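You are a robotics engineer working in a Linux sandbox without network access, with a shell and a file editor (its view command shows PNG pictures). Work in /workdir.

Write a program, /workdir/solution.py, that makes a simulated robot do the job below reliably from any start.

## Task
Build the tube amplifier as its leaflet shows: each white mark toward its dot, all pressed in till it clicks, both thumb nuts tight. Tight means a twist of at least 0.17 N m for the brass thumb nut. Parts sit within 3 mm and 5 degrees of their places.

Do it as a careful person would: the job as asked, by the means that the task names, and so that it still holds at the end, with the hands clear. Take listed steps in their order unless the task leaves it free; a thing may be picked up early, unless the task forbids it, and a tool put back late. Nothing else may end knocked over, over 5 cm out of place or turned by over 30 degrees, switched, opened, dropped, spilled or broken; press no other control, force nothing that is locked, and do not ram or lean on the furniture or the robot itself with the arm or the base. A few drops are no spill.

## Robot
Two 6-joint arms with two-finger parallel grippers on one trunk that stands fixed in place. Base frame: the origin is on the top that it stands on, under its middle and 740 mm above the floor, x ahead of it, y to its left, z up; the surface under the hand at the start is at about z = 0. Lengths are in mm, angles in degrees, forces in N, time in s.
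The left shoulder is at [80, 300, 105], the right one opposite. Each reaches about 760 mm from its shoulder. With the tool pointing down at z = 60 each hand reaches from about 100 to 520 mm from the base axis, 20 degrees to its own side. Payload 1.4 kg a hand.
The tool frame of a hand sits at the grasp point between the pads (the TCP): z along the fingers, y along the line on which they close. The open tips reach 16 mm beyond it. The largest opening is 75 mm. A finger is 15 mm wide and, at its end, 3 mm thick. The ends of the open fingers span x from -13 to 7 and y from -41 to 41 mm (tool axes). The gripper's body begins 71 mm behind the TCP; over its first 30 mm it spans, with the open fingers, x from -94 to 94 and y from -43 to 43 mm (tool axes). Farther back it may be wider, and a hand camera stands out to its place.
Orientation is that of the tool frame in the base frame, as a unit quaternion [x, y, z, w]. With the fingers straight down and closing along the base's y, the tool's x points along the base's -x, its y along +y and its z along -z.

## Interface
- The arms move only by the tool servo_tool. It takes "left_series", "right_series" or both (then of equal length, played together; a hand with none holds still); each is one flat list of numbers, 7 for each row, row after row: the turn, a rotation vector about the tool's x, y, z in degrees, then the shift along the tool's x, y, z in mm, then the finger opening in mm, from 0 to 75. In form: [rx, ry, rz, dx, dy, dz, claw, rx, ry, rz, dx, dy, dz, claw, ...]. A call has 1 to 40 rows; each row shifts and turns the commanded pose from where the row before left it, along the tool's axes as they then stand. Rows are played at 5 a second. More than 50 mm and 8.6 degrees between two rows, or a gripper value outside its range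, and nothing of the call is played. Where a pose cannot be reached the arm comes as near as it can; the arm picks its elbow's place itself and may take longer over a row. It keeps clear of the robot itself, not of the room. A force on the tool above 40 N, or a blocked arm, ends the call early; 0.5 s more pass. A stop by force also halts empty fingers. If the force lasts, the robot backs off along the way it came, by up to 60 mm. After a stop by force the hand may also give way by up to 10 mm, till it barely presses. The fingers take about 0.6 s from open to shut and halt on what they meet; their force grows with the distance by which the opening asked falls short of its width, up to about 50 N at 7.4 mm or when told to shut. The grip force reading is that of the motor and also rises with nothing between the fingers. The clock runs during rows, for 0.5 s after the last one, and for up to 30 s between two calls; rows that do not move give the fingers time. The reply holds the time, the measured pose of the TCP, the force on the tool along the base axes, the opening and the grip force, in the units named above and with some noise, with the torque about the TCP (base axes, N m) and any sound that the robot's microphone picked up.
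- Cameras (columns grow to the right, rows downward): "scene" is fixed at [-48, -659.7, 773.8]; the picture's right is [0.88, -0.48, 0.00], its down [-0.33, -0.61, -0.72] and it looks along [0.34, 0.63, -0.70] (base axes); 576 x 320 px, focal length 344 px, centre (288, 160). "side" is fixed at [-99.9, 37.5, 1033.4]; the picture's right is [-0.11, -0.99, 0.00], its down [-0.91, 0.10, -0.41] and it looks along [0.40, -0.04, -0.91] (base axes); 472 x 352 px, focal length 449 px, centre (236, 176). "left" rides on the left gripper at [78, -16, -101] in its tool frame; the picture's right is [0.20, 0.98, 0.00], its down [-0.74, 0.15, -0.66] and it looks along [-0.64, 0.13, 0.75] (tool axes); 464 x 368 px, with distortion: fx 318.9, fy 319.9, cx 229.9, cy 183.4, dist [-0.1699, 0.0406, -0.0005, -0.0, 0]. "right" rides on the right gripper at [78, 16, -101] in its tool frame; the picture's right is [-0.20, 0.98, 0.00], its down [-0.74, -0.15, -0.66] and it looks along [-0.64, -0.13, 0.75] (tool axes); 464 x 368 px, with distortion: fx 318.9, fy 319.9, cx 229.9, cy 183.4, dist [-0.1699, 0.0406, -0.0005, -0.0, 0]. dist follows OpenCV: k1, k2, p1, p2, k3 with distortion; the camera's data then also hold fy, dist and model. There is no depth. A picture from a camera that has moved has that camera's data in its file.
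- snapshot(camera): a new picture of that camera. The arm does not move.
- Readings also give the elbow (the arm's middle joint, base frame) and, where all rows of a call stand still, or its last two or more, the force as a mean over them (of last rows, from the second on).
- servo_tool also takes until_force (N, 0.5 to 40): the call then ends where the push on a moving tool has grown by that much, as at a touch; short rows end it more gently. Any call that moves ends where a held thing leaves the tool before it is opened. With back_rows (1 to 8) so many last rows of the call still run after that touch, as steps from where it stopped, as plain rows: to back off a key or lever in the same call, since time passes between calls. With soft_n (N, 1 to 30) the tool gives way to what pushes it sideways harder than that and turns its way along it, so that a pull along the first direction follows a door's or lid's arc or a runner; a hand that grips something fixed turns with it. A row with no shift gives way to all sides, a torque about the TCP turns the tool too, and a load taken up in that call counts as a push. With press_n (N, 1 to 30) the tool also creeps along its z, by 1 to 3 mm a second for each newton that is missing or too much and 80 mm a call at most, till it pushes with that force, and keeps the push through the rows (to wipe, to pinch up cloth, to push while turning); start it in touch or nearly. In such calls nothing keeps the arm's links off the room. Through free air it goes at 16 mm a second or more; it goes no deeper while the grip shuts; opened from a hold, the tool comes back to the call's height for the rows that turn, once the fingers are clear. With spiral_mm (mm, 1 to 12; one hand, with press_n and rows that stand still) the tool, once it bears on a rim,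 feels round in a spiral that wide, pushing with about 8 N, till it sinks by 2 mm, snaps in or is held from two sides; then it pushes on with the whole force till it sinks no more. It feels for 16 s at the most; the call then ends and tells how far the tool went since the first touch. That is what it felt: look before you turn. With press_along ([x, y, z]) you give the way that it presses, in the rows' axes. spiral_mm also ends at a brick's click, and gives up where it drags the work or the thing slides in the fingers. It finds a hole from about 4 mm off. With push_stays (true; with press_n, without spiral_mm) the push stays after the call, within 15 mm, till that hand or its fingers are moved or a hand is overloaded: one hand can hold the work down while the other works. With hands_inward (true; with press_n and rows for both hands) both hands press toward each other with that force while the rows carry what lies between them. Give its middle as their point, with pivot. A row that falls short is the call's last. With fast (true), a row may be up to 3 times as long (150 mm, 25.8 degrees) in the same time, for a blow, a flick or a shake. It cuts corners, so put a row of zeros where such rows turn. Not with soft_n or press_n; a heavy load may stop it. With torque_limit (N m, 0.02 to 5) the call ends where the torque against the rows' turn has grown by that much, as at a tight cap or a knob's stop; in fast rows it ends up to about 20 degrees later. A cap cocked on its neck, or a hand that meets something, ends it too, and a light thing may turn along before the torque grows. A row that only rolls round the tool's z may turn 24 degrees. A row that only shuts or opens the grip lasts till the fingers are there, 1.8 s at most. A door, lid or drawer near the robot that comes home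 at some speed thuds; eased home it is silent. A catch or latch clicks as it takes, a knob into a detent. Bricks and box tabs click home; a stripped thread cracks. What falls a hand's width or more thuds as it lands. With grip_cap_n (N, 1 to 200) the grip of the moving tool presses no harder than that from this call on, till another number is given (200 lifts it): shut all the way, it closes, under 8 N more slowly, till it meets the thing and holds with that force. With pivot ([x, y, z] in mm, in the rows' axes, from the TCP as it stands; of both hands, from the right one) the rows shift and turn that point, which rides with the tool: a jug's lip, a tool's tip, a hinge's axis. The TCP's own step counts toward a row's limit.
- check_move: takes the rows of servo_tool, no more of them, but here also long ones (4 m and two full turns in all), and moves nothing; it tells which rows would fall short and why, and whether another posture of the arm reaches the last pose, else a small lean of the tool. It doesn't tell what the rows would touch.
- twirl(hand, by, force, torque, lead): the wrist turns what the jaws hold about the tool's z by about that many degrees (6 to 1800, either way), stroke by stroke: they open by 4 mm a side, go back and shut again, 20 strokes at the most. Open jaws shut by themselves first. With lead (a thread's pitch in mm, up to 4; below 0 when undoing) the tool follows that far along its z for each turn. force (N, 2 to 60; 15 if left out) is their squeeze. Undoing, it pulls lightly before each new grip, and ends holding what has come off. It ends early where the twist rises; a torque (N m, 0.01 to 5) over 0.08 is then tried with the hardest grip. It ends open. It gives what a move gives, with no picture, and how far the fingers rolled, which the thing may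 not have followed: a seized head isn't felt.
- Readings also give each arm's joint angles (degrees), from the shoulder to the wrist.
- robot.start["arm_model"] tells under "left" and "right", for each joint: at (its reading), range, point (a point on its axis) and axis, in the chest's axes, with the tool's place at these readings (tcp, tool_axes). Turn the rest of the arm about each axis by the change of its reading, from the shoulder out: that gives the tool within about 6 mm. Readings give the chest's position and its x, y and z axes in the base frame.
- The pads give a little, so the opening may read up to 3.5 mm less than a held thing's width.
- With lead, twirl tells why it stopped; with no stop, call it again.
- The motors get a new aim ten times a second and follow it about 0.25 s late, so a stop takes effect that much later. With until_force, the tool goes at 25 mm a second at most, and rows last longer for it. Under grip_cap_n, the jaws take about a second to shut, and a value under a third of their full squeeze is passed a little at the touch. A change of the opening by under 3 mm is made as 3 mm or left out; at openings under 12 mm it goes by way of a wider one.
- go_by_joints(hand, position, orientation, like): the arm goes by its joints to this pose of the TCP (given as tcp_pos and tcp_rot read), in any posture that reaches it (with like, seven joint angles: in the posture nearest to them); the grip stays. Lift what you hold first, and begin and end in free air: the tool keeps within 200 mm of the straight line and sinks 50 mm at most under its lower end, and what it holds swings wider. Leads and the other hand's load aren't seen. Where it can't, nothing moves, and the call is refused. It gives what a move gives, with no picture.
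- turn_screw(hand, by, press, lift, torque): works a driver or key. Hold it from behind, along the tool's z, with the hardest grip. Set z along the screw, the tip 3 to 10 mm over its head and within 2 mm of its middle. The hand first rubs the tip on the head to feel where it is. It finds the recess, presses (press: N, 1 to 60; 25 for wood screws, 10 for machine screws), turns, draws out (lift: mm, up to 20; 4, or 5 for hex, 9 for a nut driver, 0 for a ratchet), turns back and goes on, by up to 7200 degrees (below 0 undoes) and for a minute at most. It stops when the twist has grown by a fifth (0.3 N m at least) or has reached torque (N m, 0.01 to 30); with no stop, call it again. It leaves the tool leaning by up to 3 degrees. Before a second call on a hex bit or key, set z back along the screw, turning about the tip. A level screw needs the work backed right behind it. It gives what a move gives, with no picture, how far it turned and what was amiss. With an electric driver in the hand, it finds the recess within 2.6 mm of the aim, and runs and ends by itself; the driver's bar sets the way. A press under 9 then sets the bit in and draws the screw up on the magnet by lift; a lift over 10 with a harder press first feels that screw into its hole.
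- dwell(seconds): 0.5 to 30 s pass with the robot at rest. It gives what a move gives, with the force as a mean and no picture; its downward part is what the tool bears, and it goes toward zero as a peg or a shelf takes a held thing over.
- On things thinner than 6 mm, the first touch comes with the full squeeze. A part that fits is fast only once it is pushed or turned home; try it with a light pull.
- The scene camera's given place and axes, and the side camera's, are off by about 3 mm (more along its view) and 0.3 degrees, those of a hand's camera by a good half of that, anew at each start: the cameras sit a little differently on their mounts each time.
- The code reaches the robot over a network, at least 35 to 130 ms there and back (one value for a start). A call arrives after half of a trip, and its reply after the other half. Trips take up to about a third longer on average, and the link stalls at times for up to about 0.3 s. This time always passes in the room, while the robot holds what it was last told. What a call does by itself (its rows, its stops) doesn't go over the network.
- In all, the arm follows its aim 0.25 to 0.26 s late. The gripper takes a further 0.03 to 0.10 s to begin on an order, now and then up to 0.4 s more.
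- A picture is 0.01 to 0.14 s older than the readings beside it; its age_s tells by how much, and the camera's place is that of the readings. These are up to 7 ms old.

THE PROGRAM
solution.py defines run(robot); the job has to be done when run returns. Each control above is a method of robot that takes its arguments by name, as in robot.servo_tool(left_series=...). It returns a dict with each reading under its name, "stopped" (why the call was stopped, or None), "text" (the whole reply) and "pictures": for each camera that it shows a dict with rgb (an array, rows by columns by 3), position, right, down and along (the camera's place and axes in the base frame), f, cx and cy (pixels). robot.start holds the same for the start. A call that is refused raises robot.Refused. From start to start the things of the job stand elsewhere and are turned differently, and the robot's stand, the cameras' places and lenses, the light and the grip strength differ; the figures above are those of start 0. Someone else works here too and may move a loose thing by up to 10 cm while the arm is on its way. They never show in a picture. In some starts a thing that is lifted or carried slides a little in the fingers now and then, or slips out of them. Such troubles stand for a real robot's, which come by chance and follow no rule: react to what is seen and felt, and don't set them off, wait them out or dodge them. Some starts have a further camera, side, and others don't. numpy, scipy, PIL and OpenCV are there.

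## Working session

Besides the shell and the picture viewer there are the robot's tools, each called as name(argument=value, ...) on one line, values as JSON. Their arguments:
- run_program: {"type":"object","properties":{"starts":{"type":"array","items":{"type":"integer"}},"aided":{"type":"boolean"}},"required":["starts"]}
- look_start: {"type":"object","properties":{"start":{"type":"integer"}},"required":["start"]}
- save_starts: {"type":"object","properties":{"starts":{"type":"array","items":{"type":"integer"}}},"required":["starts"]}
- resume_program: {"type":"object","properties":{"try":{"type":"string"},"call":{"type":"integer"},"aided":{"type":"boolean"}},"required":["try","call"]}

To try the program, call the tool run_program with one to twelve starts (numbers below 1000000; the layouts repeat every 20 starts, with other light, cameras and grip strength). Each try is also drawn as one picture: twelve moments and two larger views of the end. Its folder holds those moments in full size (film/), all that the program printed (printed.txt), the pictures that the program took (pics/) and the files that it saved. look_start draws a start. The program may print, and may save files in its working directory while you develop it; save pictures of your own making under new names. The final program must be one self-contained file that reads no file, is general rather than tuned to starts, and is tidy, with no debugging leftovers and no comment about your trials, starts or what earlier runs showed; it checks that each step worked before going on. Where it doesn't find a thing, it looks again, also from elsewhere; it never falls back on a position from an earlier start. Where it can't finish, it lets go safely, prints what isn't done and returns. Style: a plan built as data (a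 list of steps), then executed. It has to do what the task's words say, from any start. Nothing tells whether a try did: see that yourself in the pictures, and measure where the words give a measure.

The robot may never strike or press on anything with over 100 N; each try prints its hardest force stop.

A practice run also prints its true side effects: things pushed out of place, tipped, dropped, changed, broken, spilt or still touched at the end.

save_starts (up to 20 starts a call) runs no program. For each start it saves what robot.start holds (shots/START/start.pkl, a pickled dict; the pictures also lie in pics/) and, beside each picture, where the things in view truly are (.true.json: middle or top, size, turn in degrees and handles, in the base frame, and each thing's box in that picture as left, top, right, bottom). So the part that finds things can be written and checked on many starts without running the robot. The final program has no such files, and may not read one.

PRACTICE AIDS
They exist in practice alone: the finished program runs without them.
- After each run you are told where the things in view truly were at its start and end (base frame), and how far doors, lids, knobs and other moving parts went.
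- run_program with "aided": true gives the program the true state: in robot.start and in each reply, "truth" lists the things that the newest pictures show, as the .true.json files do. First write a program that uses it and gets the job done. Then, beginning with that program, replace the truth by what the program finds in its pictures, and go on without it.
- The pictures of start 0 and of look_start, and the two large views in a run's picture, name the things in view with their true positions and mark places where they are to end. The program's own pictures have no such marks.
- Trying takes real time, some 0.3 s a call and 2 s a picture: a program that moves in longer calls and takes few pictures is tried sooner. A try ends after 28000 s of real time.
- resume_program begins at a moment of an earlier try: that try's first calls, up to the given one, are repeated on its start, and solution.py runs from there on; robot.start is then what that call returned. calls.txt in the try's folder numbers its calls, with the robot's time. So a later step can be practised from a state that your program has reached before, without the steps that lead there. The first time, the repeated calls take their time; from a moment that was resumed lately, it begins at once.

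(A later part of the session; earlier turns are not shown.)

```bash
cd /workdir; cat src/e_parts.py src/e_search.py
```

```text
# ---------------------------------------------------------------- the parts

@dataclass(frozen=True, eq=False)
class Kind:
    """A part's shape, from the middle of its body's bottom, turned as it sits on the chassis."""
    name: str
    radius: float
    height: float
    width: float                    # the grip's opening when it is held
    grip: float                     # the height at which it is held
    stands: float = MAT_Z           # the height at which it is laid out
    spigot: float = 0.0             # how far it goes on below its body
    sunk: float = 0.0               # up to what height it is hidden unless it is held
    square: bool = False
    length: float = 0.0             # of a flat bar, how far it runs along y to either side
    holes: tuple = ()               # y, radius
    walls: tuple = ()               # radius, low, high
    rims: tuple = ()                # radius, height: edges that show on the near side
    rings: tuple = ()               # radius, height: edges that show all round
    stripe: tuple = ()              # the white mark on its wall: x, low, high
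    pointer: tuple = ()             # the white mark on its top: from x, to x, half width
    paints: tuple = ()              # colour, radius, height
    hue: str = "grey"               # the colour of its middle, from any side
    pins: tuple = ()                # the radius of their circle, low, high
    any_way: bool = False           # whether it may be seen from below, too

    @property
    def marked(self):
        return bool(self.stripe or self.pointer)

    def lifted(self):
        """The same kind with nothing of it hidden."""
        return replace(self, sunk=0.0)

    def plain(self):
        """The same kind in any colour, as glare or shade may make it."""
        return replace(self, paints=())

    def fallen(self):
        """The same kind lying about, with its mark anywhere."""
        return replace(self.lifted, stripe=(), pointer=(), any_way=True,
                       paints=tuple(paint for paint in self.paints if paint[2] < self.height - 3))

    @property
    def racked(self):
        return bool(self.spigot or self.sunk)

    @property
    def girth(self):
        """How high its axis is when it lies on its side."""
        return self.width / 2 if self.square else self.radius

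    @property
    def depth(self):
        """How deep it stands in its rack."""
        return RACK_Z - self.stands + self.spigot if self.racked else 0.0

    def resting(self, tilt):
        """How high its middle is when it lies at a tilt."""
        tilt = np.radians(tilt)
        return self.girth * np.sin(tilt) + (self.height / 2 - 3) * abs(np.cos(tilt))

    def body(self, eye, spacing=3.0):
        axis = np.zeros(2)
        shapes = [flanks(eye, axis, *wall, 1.3 * spacing) for wall in self.walls]
        shapes += [near_rim(eye, UP * z, radius, 180 if z < 1 and eye[2] < -radius else 75, spacing)
                   for radius, z in self.rims]
        shapes += [arc(UP * z, radius, spacing=spacing) if eye[2] > z or not self.any_way
                   else near_rim(eye, UP * z, radius, 75, spacing)
                   for radius, z in self.rings if eye[2] > z or radius > 0.6 * self.radius]
        if self.square:
            shapes.append(box_edges(eye, self.width / 2 + 0.2, self.height, 1.3 * spacing))
        if self.length:
            corners = [(x * self.radius, y * self.length, self.height)
                       for x, y in ((1, 1), (-1, 1), (-1, -1), (1, -1), (1, 1))]
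            shapes += [stroke(start, end, spacing * (2.5 if start[0] == end[0] else 1))
                       for start, end in zip(corners, corners[1:])]
            shapes += [arc((0, y, self.height), radius, spacing=spacing * radius / 6)
                       for y, radius in self.holes]
        shape = np.vstack(shapes)
        return shape[shape[:, 2] >= self.sunk]

    def telltales(self, eye):
        """What the eye can see of the edges that only one end has: its pins, or a hole."""
        if not self.pins:
            facing = unit(eye - UP * self.height)[2] > 0.25
            return arc(UP * self.height, self.rings[-1][0], spacing=0.6)[:None if facing else 0]
        radius, low, high = self.pins
        feet = near_rim(eye, np.zeros(3), radius, 90, radius / 2.5)[:, :3]
        shape = np.vstack([stroke(foot + UP * low, foot + UP * high, 1.6) for foot in feet])
        return shape[~hidden(eye, shape[:, :3], [(0, 0, self.girth, high + 1, self.height)])]

    def outline(self, eye):
        shapes = [self.body(eye)]
        if self.stripe and eye[0] < 2 * self.stripe[0] - 0.4 * abs(eye[1]):
            x, low, high = self.stripe
            shapes += [stroke((x, y, low + 1.5), (x, y, high - 1.5)) for y in (-2.2, 2.2)]
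            shapes += [stroke((x, -1, z), (x, 1, z), 1.0) for z in (low, high)]
        if self.pointer:
            (start, end, half), z = self.pointer, self.height + 0.3
            shapes += [stroke((start + 1, y, z), (end - 1, y, z), 2.0) for y in (-half, half)]
            shapes += [stroke((x, -0.5, z), (x, 0.5, z)) for x in (start, end)]
        return np.vstack(shapes)

    def hull(self):
        """Points on its surface."""
        rings = [arc(UP * z, self.radius, spacing=8)[:, :3]
                 for z in np.linspace(0, self.height, int(self.height / 12) + 2)]
        return np.vstack(rings + [-UP * self.spigot])


def box_edges(eye, half, height, spacing, rounding=5.0):
    """The silhouette of a square box with rounded edges."""
    core = np.array([half, half, height / 2]) - rounding
    shapes = []
    for first, second, along in (np.roll(np.eye(3), shift, 0) for shift in range(3)):
        for one, other in itertools.product((first, -first), (second, -second)):
            middle = UP * height / 2 + (one + other) * core
            facing = (eye - middle) @ one - rounding, (eye - middle) @ other - rounding
            if facing[0] * facing[1] < 0:
                middle += rounding * (abs(facing[1]) * one + abs(facing[0]) * other) / np.hypot(*facing)
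                shapes.append(stroke(middle - along * core, middle + along * core, spacing))
    return np.vstack(shapes)


IN_RACK = dict(stands=RACK_Z, spigot=13.5, pins=(8.7, -10, -1.5))
TRANSFORMER = Kind("transformer", 29.0, 58.7, 45.8, 37.0, **IN_RACK, square=True,
                   stripe=(-23.3, 5.4, 54.8), pointer=(-19.5, -4.0, 2.1),
                   paints=(("green", 21, 35), ("green", 12, 57)), hue="green")
CAPACITOR = Kind("capacitor", 17.5, 62.6, 33.8, 39.0, **IN_RACK, walls=((17.35, 5, 56),),
                 rims=((16.4, 0.95),), rings=((13.2, 62.1),), stripe=(-18.25, 1.8, 60.7),
                 pointer=(-17.9, -4.2, 2.1),
                 paints=(("blue", 17, 20), ("blue", 17, 45), ("grey", 8, 62)), hue="blue")
POWER_TUBE = Kind("power tube", 16.3, 80.0, 28.8, 52.0, **IN_RACK,
                  walls=((15.9, 3, 17), (14.9, 30, 62)),
                  rims=((15.9, 0.5), (12.25, 29.3), (12.25, 64.3), (11.1, 76.9)),
                  stripe=(-16.4, 1.1, 22.4), paints=(("red", 16, 8), ("red", 16, 17)))
RECTIFIER = Kind("rectifier tube", 16.3, 92.0, 28.8, 54.0, **IN_RACK,
                 walls=((15.9, 3, 17), (14.9, 30, 73)),
                 rims=((15.9, 0.5), (12.25, 29.3), (12.25, 76.3), (11.1, 88.9)),
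                 stripe=(-16.4, 1.1, 22.4), paints=(("dark", 16, 8), ("dark", 16, 17)))
SMALL_TUBE = Kind("small tube", 10.5, 56.0, 19.3, 36.0, sunk=19.0, walls=((10.55, 9, 45),),
                  rims=((9.55, 6.8), (8.7, 11.5), (8.75, 45.6), (7.35, 53.8)), rings=((7.35, 53.8),),
                  paints=(("slate", 3, 34),), pins=(6.0, 0.5, 5.5))
SHIELD = Kind("shield", 13.9, 53.2, 26.9, 33.0, walls=((13.75, 4, 48),), rims=((14.05, 0.3),),
              rings=((12.07, 53.2), (6.73, 53.2)), paints=(("grey", 9.5, 53), ("dark", 2, 53)))
KNOB = Kind("knob", 15.0, 22.1, 25.1, 16.0, walls=((13.0, 8, 18),), rims=((15.0, 0),),
            rings=((11.9, 22.1),), pointer=(0.0, 13.6, 1.35), paints=(("black", 13, 10),))
NUT = Kind("thumb nut", 12.7, 15.2, 24.0, 13.5, rims=((12.65, 6.1),),
           rings=((12.0, 15.2), (3.0, 15.2)), paints=(("brass", 8, 15.2),))
BAR = Kind("guard bar", 20.0, 5.0, 39.8, 2.5, stands=21.0, length=142.25,
           holes=((0, 8.8), (32.5, 8.8), (-32.5, 8.8), (65, 8.8), (-65, 8.8), (125, 3.8), (-125, 3.8)))
# How many the kit has of each, the most distinct first.
KIT = {BAR: 1, TRANSFORMER: 2, CAPACITOR: 2, POWER_TUBE: 2, RECTIFIER: 1, NUT: 2, KNOB: 2, SHIELD: 3,
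       SMALL_TUBE: 3}
KINDS = tuple(KIT)


@dataclass(eq=False)
class Part:
    kind: Kind
    pose: np.ndarray
    merit: float = 0.0
    turned: bool = False            # whether its mark has been seen
    fitted: bool = False

    @property
    def place(self):
        return self.pose[:3, 3]

    @property
    def middle(self):
        return carry(self.pose, UP * self.kind.height / 2)

    @property
    def lying(self):
        return tilt_of(self.pose) > 20

    @property
    def model(self):
        """The kind whose outline it shows."""
        return self.kind.fallen if self.lying else self.kind

    @property
    def reversed(self):
        """The same lying part, end for end."""
        return Part(self.kind, toppled(self.kind, self.middle, bearing(-self.pose[:3, 2]),
                                       180 - tilt_of(self.pose)))

    @property
    def top(self):
        return self.middle[2] + (self.kind.resting(tilt_of(self.pose)) if self.lying
                                 else self.kind.height / 2)

    @property
    def pillar(self):
        return (*self.middle[:2], self.kind.radius, 2 * self.middle[2] - self.top, self.top)

    @property
    def block(self):
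        kind = self.kind
        if not self.lying:
            return block(self.pose, self.top, kind.radius, (0, kind.length))
        middle = upright(carry(self.pose, UP * (kind.height - kind.spigot) / 2), bearing(self.pose[:3, 2]))
        return block(middle, self.top, 5.0, ((kind.height + kind.spigot) / 2 - 5, kind.girth - 5))

    def resembles(self, other):
        return np.hypot(np.linalg.norm(self.middle - other.middle) / 9,
                        np.linalg.norm(self.pose[:3, 2] - other.pose[:3, 2]) / 0.4) < 1


def toppled(kind, middle, heading, tilt=90.0):
    """The pose of a part whose top has fallen toward a heading."""
    return upright(middle, heading) @ frame(rotation=turn([0, tilt, 0])) @ frame(-UP * kind.height / 2)


# ---------------------------------------------------------------- finding parts in a picture

# Colours as ranges of hue, saturation and value.
PAINTS = {"green": ((70, 175), (0.17, 1), (0, 1)), "blue": ((200, 255), (0.33, 1), (0, 1)),
          "red": ((-18, 18), (0.6, 1), (0, 1)), "brass": ((28, 60), (0.55, 1), (0, 1)),
          "black": ((-60, 300), (0, 1), (0, 0.18)), "dark": ((-60, 300), (0, 1), (0, 0.28)),
          "grey": ((-60, 300), (0, 0.36), (0, 1)), "slate": ((-60, 300), (0, 0.4), (0, 0.4))}


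def paint_map(view, paint):
    hsv = cv2.cvtColor(view.image / 255, cv2.COLOR_RGB2HSV)
    hsv[..., 0] = (hsv[..., 0] + 60) % 360 - 60
    low, high = np.array(PAINTS[paint]).T
    return ((hsv >= low) & (hsv <= high)).all(2)


def edge_maps(view):
    """For eight directions, how clearly an edge runs that way near each pixel."""
    dx, dy = (cv2.Sobel(view.image, -1, *order) / 8 for order in ((1, 0), (0, 1)))
    level, maps = 1.5 + 0.03 * view.image.mean(2), []
    for angle in np.radians(np.arange(8) * 22.5):
        across = np.linalg.norm(dy * np.cos(angle) - dx * np.sin(angle), axis=2)
        along = np.linalg.norm(dx * np.cos(angle) + dy * np.sin(angle), axis=2)
        clear = np.clip((across - 1.2 * along) / level - 0.3, 0, 1)
        maps.append(cv2.dilate(clear.astype(np.float32), np.ones((3, 3), np.uint8)))
    return np.stack(maps, -1)


def facing(view, places, points):
    """Points, given for an eye toward -x, turned toward the camera at each of the places."""
    away = (places - view.eye)[:, :2] @ [1, 1j]
    flat = (away / np.abs(away))[:, None] * (points[:, :2] @ [1, 1j])
    return places[:, None] + np.stack([flat.real, flat.imag, 0 * flat.real + points[:, 2]], -1)


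def painted(view, kind, places):
    """At which of the places the kind's colours show."""
    fits = np.ones(len(places), bool)
    for paint, radius, height in kind.paints if len(places) else ():
        pixels = view.pixels(facing(view, places, arc(UP * height, radius, 180, 60, radius / 3)[:, :3]))
        seen = view.shows(pixels)
        fits &= (lookup(view.kept(paint_map, paint), pixels) & seen).sum(1) > 0.45 * seen.sum(1)
    return fits


def matches(view, points, onward, pillars=()):
    """How well each row of outline points, which runs toward onward, lies on edges."""
    pixels = view.pixels(points)
    ways = np.rint(np.angle((view.pixels(onward) - pixels) @ [1, 1j]) * 8 / np.pi).astype(int) % 8
    seen = view.shows(pixels) & ~hidden(view.eye, points, pillars)
    match = np.take_along_axis(lookup(view.kept(edge_maps), pixels), ways[..., None], -1)[..., 0]
    return (match * seen).sum(1) / (seen.sum(1) + 0.3 * (~seen).sum(1))


def likely_poses(view, kind, centre, reach, pillars, count):
    """The upright poses on a centre's level at which the kind's body best matches the picture."""
    places = centre + grid((-reach, reach), (-reach, reach), (0, 0), spacing=2.5)
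    places = places[view.shows(view.pixels(places + UP * kind.height / 2))]
    places = places[~hidden(view.eye, places + UP * 0.7 * kind.height, pillars)]
    places = places[painted(view, kind, places)]
    if not len(places):
        return []

    def rate(shape, spin=np.eye(3)):
        points, onward = (facing(view, places, (shape[:, :3] + step * shape[:, 3:]) @ spin.T)
                          for step in (0, 0.5))
        return matches(view, points, onward, pillars)

    if kind.holes:
        places = places[np.argsort(-rate(arc(UP * kind.height, kind.holes[0][1])))[:40]]
    found = []
    for yaw in range(180) if kind.length else range(0, 90, 9) if kind.square else [0]:
        spin = turn(UP * yaw)
        scores = rate(kind.body(spin.T @ [-180, 0, 200], 5.0), spin)
        found += [(scores[i], places[i], bearing(places[i] - view.eye) + yaw)
                  for i in np.argsort(-scores)[:300] if scores[i] > 0.4]
    poses = []
    for _, place, yaw in sorted(found, key=lambda entry: -entry[0]):
        if len(poses) < count and all(np.linalg.norm(place - pose[:3, 3]) > 7 for pose in poses):
            poses.append(upright(place, yaw))
    return poses


def turn_to_mark(view, kind, pose, pillars=()):
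    """The pose turned so that the white mark lies where the picture shows one; or None."""
    lines = []
    if kind.stripe:
        x, low, high = kind.stripe
        lines.append(np.linspace((x, 0, low + 3), (x, 0, high - 3), 8))
    if kind.pointer:
        start, end, _ = kind.pointer
        lines.append(np.linspace((start + 3, 0, kind.height), (end - 2, 0, kind.height), 5))
    best, found = 0.25, None
    for yaw in range(0, 360, 90 if kind.square else 3):
        turned = pose @ upright((0, 0, 0), yaw)
        front = carry(inverse(turned), view.eye)
        contrasts = []
        for line in lines:
            if line[0, 2] < kind.height and front[0] > 2 * line[0, 0] - 0.3 * abs(front[1]):
                continue
            points = carry(turned, [line + (0, aside, 0) for aside in (0, -4.5, 4.5)])
            pixels = view.pixels(points)
            white = view.colours(pixels).min(2) + 12
            seen = (view.shows(pixels) & ~hidden(view.eye, points, pillars)).all(0)
            if seen.sum() >= 3:
                contrasts.append(np.percentile((1 - white[1:].max(0) / white[0])[seen], 30))
        if contrasts and max(contrasts) > best:
            best, found = max(contrasts), turned
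    return found


def fit_part(view, kind, pose, spread, pillars=(), start=None):
    """The part near this pose, as the picture has it: first its body, then its mark."""
    fit = fit_outline(view, pose if start is None else start, kind.body, spread, (5, 4, 3, 2), pillars,
                      prior=pose)
    turned = turn_to_mark(view, kind, fit.pose, pillars) if kind.marked else None
    if turned is not None:
        prior = pose @ upright((0, 0, 0), yaw_of(inverse(pose) @ turned))
        fit = fit_outline(view, turned, kind.outline, spread, (3, 2), pillars, prior=prior)
    whole = len(kind.body(carry(inverse(fit.pose), view.eye)))
    merit = fit.support * min(1.0, fit.count / (0.6 * whole)) - 0.1 * (kind.marked and turned is None)
    return Part(kind, fit.pose, merit, turned is not None)


def search(view, kind, centre, reach, pillars=(), count=6):
    """The parts of a kind that show near a centre, the surest first."""
    parts = [fit_part(view, kind, pose, [4, 4, 1.5, 0.3, 0.3, 6], pillars)
             for pose in likely_poses(view, kind, centre, reach, pillars, count)]
    return apart(part for part in parts if part.merit > 0.55 and painted(view, kind, part.place[None])[0])


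def likely_falls(view, kind, floor, pillars, count):
    """The poses, over these points of a floor, at which a fallen part best matches the picture."""
    hued, found = cv2.blur(view.kept(paint_map, kind.hue).astype(np.float32), (7, 7)) > 0.6, []
    for tilt in (90, 48) if kind.square else (90,):
        places = floor + UP * kind.resting(tilt)
        pixels = view.pixels(places)
        places = places[view.shows(pixels) & lookup(hued, pixels)
                        & (np.linalg.norm(places - view.eye, axis=1) < 360)]
        places = places[~hidden(view.eye, places, pillars)]
        for heading in range(0, 360, 6) if len(places) else ():
            pose = toppled(kind, (0, 0, 0), heading, tilt)
            shape = kind.body(carry(inverse(pose), (-140, 0, 200)), 5.0)
            ends = [carry(pose, shape[:, :3] + step * shape[:, 3:]) for step in (0, 0.5)]
            rough = matches(view, *(facing(view, places, points[::4]) for points in ends))
            best = places[np.argsort(-rough)[:60]]
            scores = matches(view, *(facing(view, best, points) for points in ends), pillars)
            found += [(scores[i], toppled(kind, best[i], bearing(best[i] - view.eye) + heading, tilt))
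                      for i in np.argsort(-scores)[:8] if scores[i] > 0.35]
    return distinct([Part(kind, pose, score) for score, pose in found], count)


def distinct(parts, count):
    """The surest few of the parts whose poses differ."""
    kept = []
    for part in sorted(parts, key=lambda part: -part.merit):
        if len(kept) < count and not any(map(part.resembles, kept)):
            kept.append(part)
    return kept


def fit_fallen(view, kind, pose, pillars=(), doubt=1.0):
    """The fallen part near this pose. Its pins and colours tell which end is which."""
    middle = frame(UP * kind.height / 2)
    fit = fit_outline(view, pose @ middle,
                      lambda eye: kind.fallen.body(carry(middle, eye)) - np.r_[middle[:3, 3], 0, 0, 0],
                      doubt * np.array([5, 5, 4, 6, 6, 6]), (7, 5, 4, 3, 2), pillars)
    pose = fit.pose @ inverse(middle)
    eye = carry(inverse(pose), view.eye)
    merit = fit.support * min(1.0, fit.count / (0.6 * len(kind.fallen.body(eye))))
    signs = kind.telltales(eye)
    if len(signs) > 8:
        ends = (carry(pose, signs[None, :, :3] + step * signs[:, 3:]) for step in (0, 0.5))
        merit += (matches(view, *ends, pillars)[0] - 0.45) * len(signs) / 120
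    for paint, radius, height in kind.fallen.paints:
        pixels = view.pixels(carry(pose, near_rim(eye, UP * height, radius, 60, radius / 3)[:, :3]))
        seen = view.shows(pixels)
        merit -= 0.3 * ((lookup(view.kept(paint_map, paint), pixels) & seen).sum() < 0.3 * seen.sum())
    return Part(kind, toppled(kind, fit.pose[:3, 3], bearing(pose[:3, 2]), tilt_of(pose)), merit)


def confirm_fallen(views, part, pillars):
    """A fallen part as all the views that could show it have it; its merit is their sum."""
    kind = part.kind
    views = [view for view in views if np.linalg.norm(view.eye - part.middle) < 400
             and share_in_view(view, part, pillars) > 0.6]
    views = sorted(views, key=lambda view: np.linalg.norm(view.eye - part.middle))[:7]
    for doubt in (1.0, 0.7, 0.4):
        seen = [fit_fallen(view, kind, part.pose, pillars, doubt) for view in views]
        good = [other for other in seen if other.merit > 0.45]
        if not good:
            return replace(part, merit=0.0)
        axis = unit(np.mean([other.pose[:3, 2] for other in good], 0))
        pose = toppled(kind, np.mean([other.middle for other in good], 0), bearing(axis),
                       np.degrees(np.arccos(axis[2])))
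        part = Part(kind, pose, sum(max(-0.15, other.merit - 0.45) for other in seen))
    return part


def search_fallen(views, kind, floor, pillars):
    """The parts of a kind that these views show lying on a floor, the surest first."""
    guesses = [fit_fallen(view, kind, guess.pose, pillars)
               for view in views for guess in likely_falls(view, kind.fallen, floor, pillars, 6)]
    parts = [confirm_fallen(views, part, pillars)
             for part in distinct([guess for guess in guesses if guess.merit > 0.45], 10)]
    parts += [confirm_fallen(views, part.reversed, pillars) for part in distinct(parts, 4)]
    return distinct([part for part in parts if part.lying], 8)


def share_in_view(view, part, pillars):
    """How much of a part's outline the view can show."""
    points = carry(part.pose, part.model.body(carry(inverse(part.pose), view.eye))[:, :3])
    return (view.shows(view.pixels(points)) & ~hidden(view.eye, points, pillars)).mean()


def apart(parts):
    """The surest of the parts, so that no two stand in one place."""
    kept = []
    for part in sorted(parts, key=lambda part: -part.merit):
        if all(np.linalg.norm((part.place - other.place)[:2]) > 0.7 * (part.kind.radius + other.kind.radius)
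               for other in kept):
            kept.append(part)
    return kept
```

```bash
cd /workdir; cat src/f_space.py src/g_bench.py
```

```text
# ---------------------------------------------------------------- room to move

def grid(*spans, spacing=10.0):
    """The points of a box that is given by its spans."""
    ticks = [np.linspace(low, high, int(np.ceil((high - low) / spacing)) + 1) for low, high in spans]
    return np.stack(np.meshgrid(*ticks), -1).reshape(-1, len(spans))


@functools.lru_cache(maxsize=64)
def hand_points(arm, opening):
    """Points on the outside of a hand, in its tool frame."""
    points = [grid((-94, 7), (-50, 50), (-63, -63)), grid((-94, 7), (-43, 43), (-100, -100), spacing=20),
              grid((7, 64), (-25, 25), (-85, -85)), arm.lens[:3, 3] + grid(*[(-16, 16)] * 3)]
    for z in np.linspace(16, -62, 12):
        back = np.interp(z, [-62, 16], [-90, -3])
        thickness = np.interp(z, [-62, -40, -20, 0, 16], [35, 20, 12, 6, 3])
        points += [grid((back, 7), (y, y), (z, z), spacing=8)
                   for side in (-1, 1) for y in side * (opening / 2 + np.array([0, thickness]))]
    return np.vstack(points)


def hand_and_load(arm):
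    """Points on a hand as it is now, and on what it holds."""
    points = hand_points(arm, round(max(arm.opening, arm.claw)))
    return np.vstack([points, carry(arm.hold, arm.part.kind.hull())]) if arm.part else points


def block(pose, top, radius=0.0, half=(0.0, 0.0)):
    """An upright obstacle: a rectangle, grown by a radius, from the floor to its top."""
    return (*pose[:2, 3], *pose[:2, 0], *half, radius, top)


def beside(points, blocks):
    """How far each point is from each block when seen from above, and the blocks' tops."""
    x, y, cosine, sine, half_x, half_y, radius, top = np.array(blocks).T[:, :, None]
    x, y = points[:, 0] - x, points[:, 1] - y
    return np.hypot(np.maximum(np.abs(x * cosine + y * sine) - half_x, 0),
                    np.maximum(np.abs(y * cosine - x * sine) - half_y, 0)) - radius, top


def clearance(points, blocks):
    """How near the points come to the blocks; below zero within one."""
    aside, top = beside(points, blocks)
    above = points[:, 2] - top
    outside = np.hypot(np.maximum(aside, 0), np.maximum(above, 0))
    return float(np.where(outside > 0, outside, np.minimum(np.maximum(aside, above), above / 4)).min())


def within_reach(arm, places, yaw, lean, margins=(5.0,)):
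    """At the first of the places that the arm reaches well, the pose that leans least; or None."""
    for margin, place, more in itertools.product(margins, places, np.arange(lean, 60, 3)):
        pose = tool_pose(place, yaw, more)
        if arm.chain.reaches(pose, margin):
            return pose
    return None


def stations(arm, start, goal):
    """Poses by way of which a hand may get from start to goal."""
    found = []
    for pose, back, rise in itertools.product((start, goal), (0, 50, 110), (0, 35, 70, 110, 150)):
        place = pose[:3, 3] + UP * rise - turn(UP * yaw_of(pose))[:, 0] * back
        if (back or rise) and place[2] < 275:
            found.append(within_reach(arm, [place], yaw_of(pose), lean_of(pose)))
    for y, z in itertools.product(np.arange(-100, 301, 100) * arm.side, (170, 240)):
        place = np.array([250.0, y, z])
        found.append(within_reach(arm, [place], bearing(place - arm.base) / 2, 12))
    return [pose for pose in found if pose is not None]


def route(arm, goal, points, blocks):
    """The poses of a short way to the goal on which the points keep clear of the blocks."""
    start = arm.pose
    least = min(4.0, *(clearance(carry(pose, points), blocks) - 1.5 for pose in (start, goal)))
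    nodes = [start, goal] + stations(arm, start, goal)
    places = np.array([carry(node, [(0, 0, 0), (80, 0, -100)]).ravel() for node in nodes])
    costs = np.linalg.norm(places[:, None] - places, axis=2) + 15.0

    def hazard(first, second):
        total = 0.0
        for pose in between(first, second, 12.0, 5.0)[::-1]:
            carried = carry(pose, points)
            room = clearance(carried, blocks)
            far = np.linalg.norm(gap(start, pose)) > 25
            if room < least or far and not arm.chain.reaches(pose, 1.5):
                return np.inf
            total += 0.5 * max(0.0, 25.0 - room) ** 2 + 0.5 * max(0.0, 75.0 - carried[:, 2].min())
        return total

    checked = set()
    while True:
        lengths, previous = dijkstra(costs, indices=0, return_predecessors=True)
        if not np.isfinite(lengths[1]):
            raise Trouble("the %s hand finds no free way" % arm.name)
        way = [1]
        while way[0]:
            way.insert(0, previous[way[0]])
        legs = [leg for leg in zip(way, way[1:]) if leg not in checked]
        if not legs:
            return [nodes[index] for index in way[1:]]
        for first, second in legs:
            costs[first, second] += hazard(nodes[first], nodes[second])
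        checked.update(legs)


# ---------------------------------------------------------------- what is on the bench

# Places in the chassis' frame (y to the arm's own side), yaws and leans of calibrating looks.
CALIBRATING_LOOKS = [((-95, 20, 110), 0, 10), ((-55, 10, 105), -50, 14), ((-30, 20, 110), 20, 20),
                     ((-115, 100, 90), -30, 4), ((-125, 200, 130), -45, 10),
                     ((-60, 245, 110), -65, 18)]
# Places in the chassis' frame at which the arms look for parts.
SURVEY_SPOTS = [(-30, 340), (-50, 260), (-140, 220), (-150, 40)]
# The heights on which a part that has been moved may stand.
LEVELS = (0.0, MAT_Z, RACK_Z)


class Bench:
    """The arms, and what is known of the chassis and the parts."""

    def __init__(self, robot):
        self.link = Link(robot)
        self.arms = {hand: Arm(self.link, hand) for hand in HANDS}
        self.chassis, self.parts = None, []
        # The parts as they were first seen in their racks, and those that have since gone astray.
        self.racked, self.missed = [], []
        self.doubted = False
        self.asides = itertools.cycle((0, -35, 30, -15, -55, 15, 50))

    def on_chassis(self, x, y, z=0.0):
        return self.chassis @ upright((x, y, z))

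    def from_chassis(self, place):
        return carry(inverse(self.chassis), place)

    def standing(self, *ignored):
        held = [arm.part for arm in self.arms.values()]
        return [part for part in self.parts if part not in ignored and part not in held]

    def loose(self, kind):
        return [part for part in self.parts if part.kind is kind and not part.fitted]

    def beneath(self, pose):
        return [part for part in self.standing()
                if np.linalg.norm((part.place - pose[:3, 3])[:2]) < 12]

    def lacking(self, kind):
        return KIT[kind] - sum(part.kind is kind for part in self.parts)

    def things(self, *ignored):
        """The chassis, the stand behind it and the parts, as obstacles."""
        spot = self.on_chassis
        blocks = [block(spot(-2, 0), DECK_Z + 4, half=(97, 173)),
                  block(spot(400, 0), 500, half=(210, 2000))]
        for places, radius, top in ((SOCKETS, SOCKET_R, SOCKET_Z), (COLLARS, COLLAR_R, COLLAR_Z),
                                    (SHAFTS, SHAFT_R, SHAFT_Z), (POSTS, POST_R, POST_Z),
                                    (POSTS, STUD_R, STUD_Z)):
            blocks += [block(spot(*place), DECK_Z + top, radius) for place in places]
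        return blocks + [part.block for part in self.standing(*ignored)]

    def racks(self):
        holes = self.from_chassis(np.reshape([part.place for part in self.racked], (-1, 3)))
        sides = [holes[holes[:, 1] * side > 0, :2] for side in (-1, 1)]
        return [block(self.on_chassis(*(side.min(0) + side.max(0)) / 2), RACK_Z,
                      half=np.ptp(side, axis=0) / 2 + 31) for side in sides if len(side)]

    def supports(self):
        """The table, the mat and the racks."""
        return [block(np.eye(4), 0.0, half=(2000, 2000)),
                block(self.on_chassis(-43, 0), MAT_Z, half=(149, 420))] + self.racks()

    def ground(self, places):
        """The points that lie beneath places, on the supports or on the chassis' sockets."""
        deck = block(self.on_chassis(-2, 0), DECK_Z + 8, half=(95, 171))
        aside, top = beside(places, self.supports() + [deck])
        return np.c_[places[:, :2], ((aside <= 0) * top).max(0)]

    def blocks(self, *ignored):
        """All that a hand has to keep clear of on its way, also the parts not found yet."""
        floor = max([MAT_Z] + [kind.stands + kind.height + 5 for kind in filter(self.lacking, KINDS)])
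        return self.things(*ignored) + self.racks() + [block(np.eye(4), floor, half=(2000, 2000))]

    def pillars(self, *ignored):
        """All that may hide something."""
        solids = [((0, y), 92, 0, DECK_Z - 2) for y in (-78, -26, 26, 78)]
        solids += [((x, y), 30, 0, DECK_Z - 2) for x in (-64, 60) for y in (-140, 140)]
        solids += [(post, POST_R - 1, DECK_Z, DECK_Z + POST_Z) for post in POSTS]
        return ([(*self.on_chassis(*place)[:2, 3], *size) for place, *size in solids]
                + [part.pillar for part in self.standing(*ignored)])

    def travel(self, arm, goal, *ignored):
        """Takes a hand, with what it holds, to a pose by a free way."""
        if goal is None:
            raise Trouble("a place is out of the %s arm's reach" % arm.name)
        arm.move(*route(arm, goal, hand_and_load(arm), self.blocks(*ignored)), rest=1)
        if arm.lag > 15:
            say('NOTE astray', arm.name, gap(arm.reading, arm.aim), arm.read('contact_force'))
            if np.linalg.norm(arm.read("contact_force")) > 14:
                raise Stopped("something is in the %s hand's way" % arm.name)
            arm.aim = arm.reading
            arm.move(goal, rest=1)

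    def draw_back(self, arm, rise):
        """Lifts a hand, leaning it more where it has to, or by less where it can't."""
        pose = arm.pose
        places = [pose[:3, 3] + UP * rise * share for share in (1.0, 0.7, 0.4, 0.2)]
        up = within_reach(arm, places, yaw_of(pose), lean_of(pose), (5.0, 2.0))
        if up is not None:
            arm.move(up, step=8, rest=1)

    def park(self, arm):
        if not arm.parked and self.chassis is not None:
            self.travel(arm, within_reach(arm, [arm.rest], 0, 12))

    def give_room(self, arm):
        for other in self.arms.values():
            if other is not arm:
                self.park(other)

    def arm_at(self, place):
        return self.arms["left" if self.from_chassis(place)[1] > 0 else "right"]

    def outlook(self, arm, point, heading, distance):
        """A free pose from which the camera sees a point, from about this heading and distance."""
        blocks, points, choices = self.blocks(), hand_points(arm, arm.OPEN), []
        for aside, lean, further, lower in itertools.product(
                range(-90, 91, 15), range(0, 33, 8), (-30, 0, 30, 60, 100), (-8, 0, 7)):
            sight = turn([0, lower - 25, 0]) @ [0, 0.08 * arm.side, 1] * (distance + further)
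            pose = tool_pose((0, 0, 0), heading + aside, lean)
            pose = shifted(pose, point - carry(pose, arm.lens[:3, 3] + sight))
            cost = abs(aside) + abs(further) / 2 + lean / 2 + 3 * abs(lower)
            choices.append((cost, len(choices), pose))
        return next((pose for _, _, pose in sorted(choices) if arm.chain.reaches(pose, 4.0)
                     and clearance(carry(pose, points), blocks) > 18), None)

    def looks(self, arm, points, aside=0.0):
        """Views of those points that an arm can find a place to look at."""
        self.give_room(arm)
        for point in points:
            pose = self.outlook(arm, point, yaw_of(self.chassis) + aside, 250)
            if pose is not None:
                arm.claw = arm.OPEN
                self.travel(arm, pose)
                yield arm.look()

    def first_sight(self, arm):
        """Looks round from high up till the chassis shows."""
        for y, yaw in ((50, -10), (150, -25), (-40, 0), (220, 0), (100, 15)):
            pose = within_reach(arm, [(245, arm.side * y, 220)], arm.side * yaw, 12)
            if pose is not None:
                arm.move(pose, rest=1)
                view = arm.look()
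                fit = find_chassis(view)
                if fit:
                    return view, inverse(view.pose) @ fit.pose
        raise Trouble("the chassis is not to be seen")

    def calibrate(self):
        """Finds the chassis, and learns from it how each arm's readings err."""
        for arm in self.arms.values():
            if self.chassis is None:
                way = (within_reach(arm, [place], 0, lean)
                       for place, lean in ((arm.pose[:3, 3] + (-25, 0, 50), 8), (arm.rest, 12)))
                arm.move(*(pose for pose in way if pose is not None))
            self.park(arm)
        sightings = []
        for arm in self.arms.values():
            sightings.append(self.first_sight(arm))
            for (x, y, z), yaw, lean in CALIBRATING_LOOKS:
                self.chassis, _ = calibrate(self.arms, sightings)
                pose = within_reach(arm, [self.on_chassis(x, arm.side * y, z)[:3, 3]],
                                    yaw_of(self.chassis) + arm.side * yaw, lean)
                if pose is None:
                    continue
                self.travel(arm, pose)
                view = arm.look()
                fit = find_chassis(view) or track_chassis(view, self.chassis, 3.0)
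                if fit:
                    sightings.append((view, inverse(view.pose) @ fit.pose))
            self.park(arm)
        self.chassis, agreeing = calibrate(self.arms, sightings)
        say(self.chassis[:3, 3], yaw_of(self.chassis), agreeing, *[a.chain.errors for a in self.arms.values()])
        if min(map(agreeing.count, HANDS)) < 4:
            raise Trouble("the views of the chassis do not agree")

    def follow_chassis(self):
        """Looks for the chassis anew, and takes it and all that is fitted to be where it shows."""
        for arm in self.arms.values():
            for view in self.looks(arm, [self.on_chassis(-30, 20 * arm.side)[:3, 3]]):
                fit = track_chassis(view, self.chassis, 2.0, self.pillars()) or find_chassis(view)
                if fit:
                    moved = upright([*fit.pose[:2, 3], DECK_Z], yaw_of(fit.pose))
                    say('NOTE chassis', gap(self.chassis, moved))
                    for part in self.parts:
                        if part.fitted:
                            part.pose = moved @ inverse(self.chassis) @ part.pose
                    self.chassis = moved
                    return

    def is_free(self, part):
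        """Whether a part could stand here, given all else that is known."""
        return clearance(part.place[None] + UP * 12, self.things(part)) > 0.6 * part.kind.radius

    def take_stock(self, views, kind, levels, near=None):
        """Adds the parts of a kind that are lacking, as far as these views show them."""
        found, reach = [], 240 if near is None else 130
        for level in levels:
            seen = []
            for view in views:
                centre = view.at_height(view.centre * [1, 0.65], level) if near is None else near
                seen += filter(self.is_free,
                               search(view, kind, np.r_[centre[:2], level], reach, self.pillars()))
            for part in apart(seen):
                merit = sum(other.merit - 0.45 for other in seen if
                            np.linalg.norm(other.place - part.place) < (7 if len(levels) == 1 else 4))
                found.append(replace(part, merit=merit - 0.1 * (level != kind.stands)))
        self.parts += [part for part in apart(found) if part.merit > 0.2][:self.lacking(kind)]

    def survey(self):
        """Looks over the mat, from one side after the other, while any part is lacking."""
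        for _ in range(3):
            if not any(map(self.lacking, KINDS)):
                break
            aside, views = next(self.asides), []
            for arm in self.arms.values():
                spots = [self.on_chassis(x, arm.side * y, -30)[:3, 3] for x, y in SURVEY_SPOTS]
                views += self.looks(arm, spots, arm.side * aside)
            for kind in filter(self.lacking, KINDS):
                self.take_stock(views, kind, {kind.stands, *LEVELS} if aside else [kind.stands])
            say('NOTE survey', aside, [kind.name for kind in filter(self.lacking, KINDS)])
        self.racked = self.racked or [replace(part) for part in self.parts if part.kind.racked]

    def miss(self, part):
        """Notes that a part is not where it was."""
        self.parts.remove(part)
        self.missed.append(part)

    def gather(self):
        """Looks for the parts that have gone astray: round where they were, then everywhere."""
        while self.missed:
            part, views = self.missed[-1], []
            for shift, aside in (((0, 0), 25), ((-50, 0), -25), ((30, 60), 0), ((30, -60), 0)):
                if self.lacking(part.kind):
                    point = np.r_[part.place[:2] + shift, RACK_Z]
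                    views += self.looks(self.arm_at(part.place), [point], aside)
                    if len(views) > 1:
                        self.take_stock(views, part.kind, {part.kind.stands, *LEVELS}, part.place)
            say('NOTE gathered', part.kind.name, part.place, self.lacking(part.kind), self.parts[-1].place)
            self.missed.pop()
        self.survey()
```

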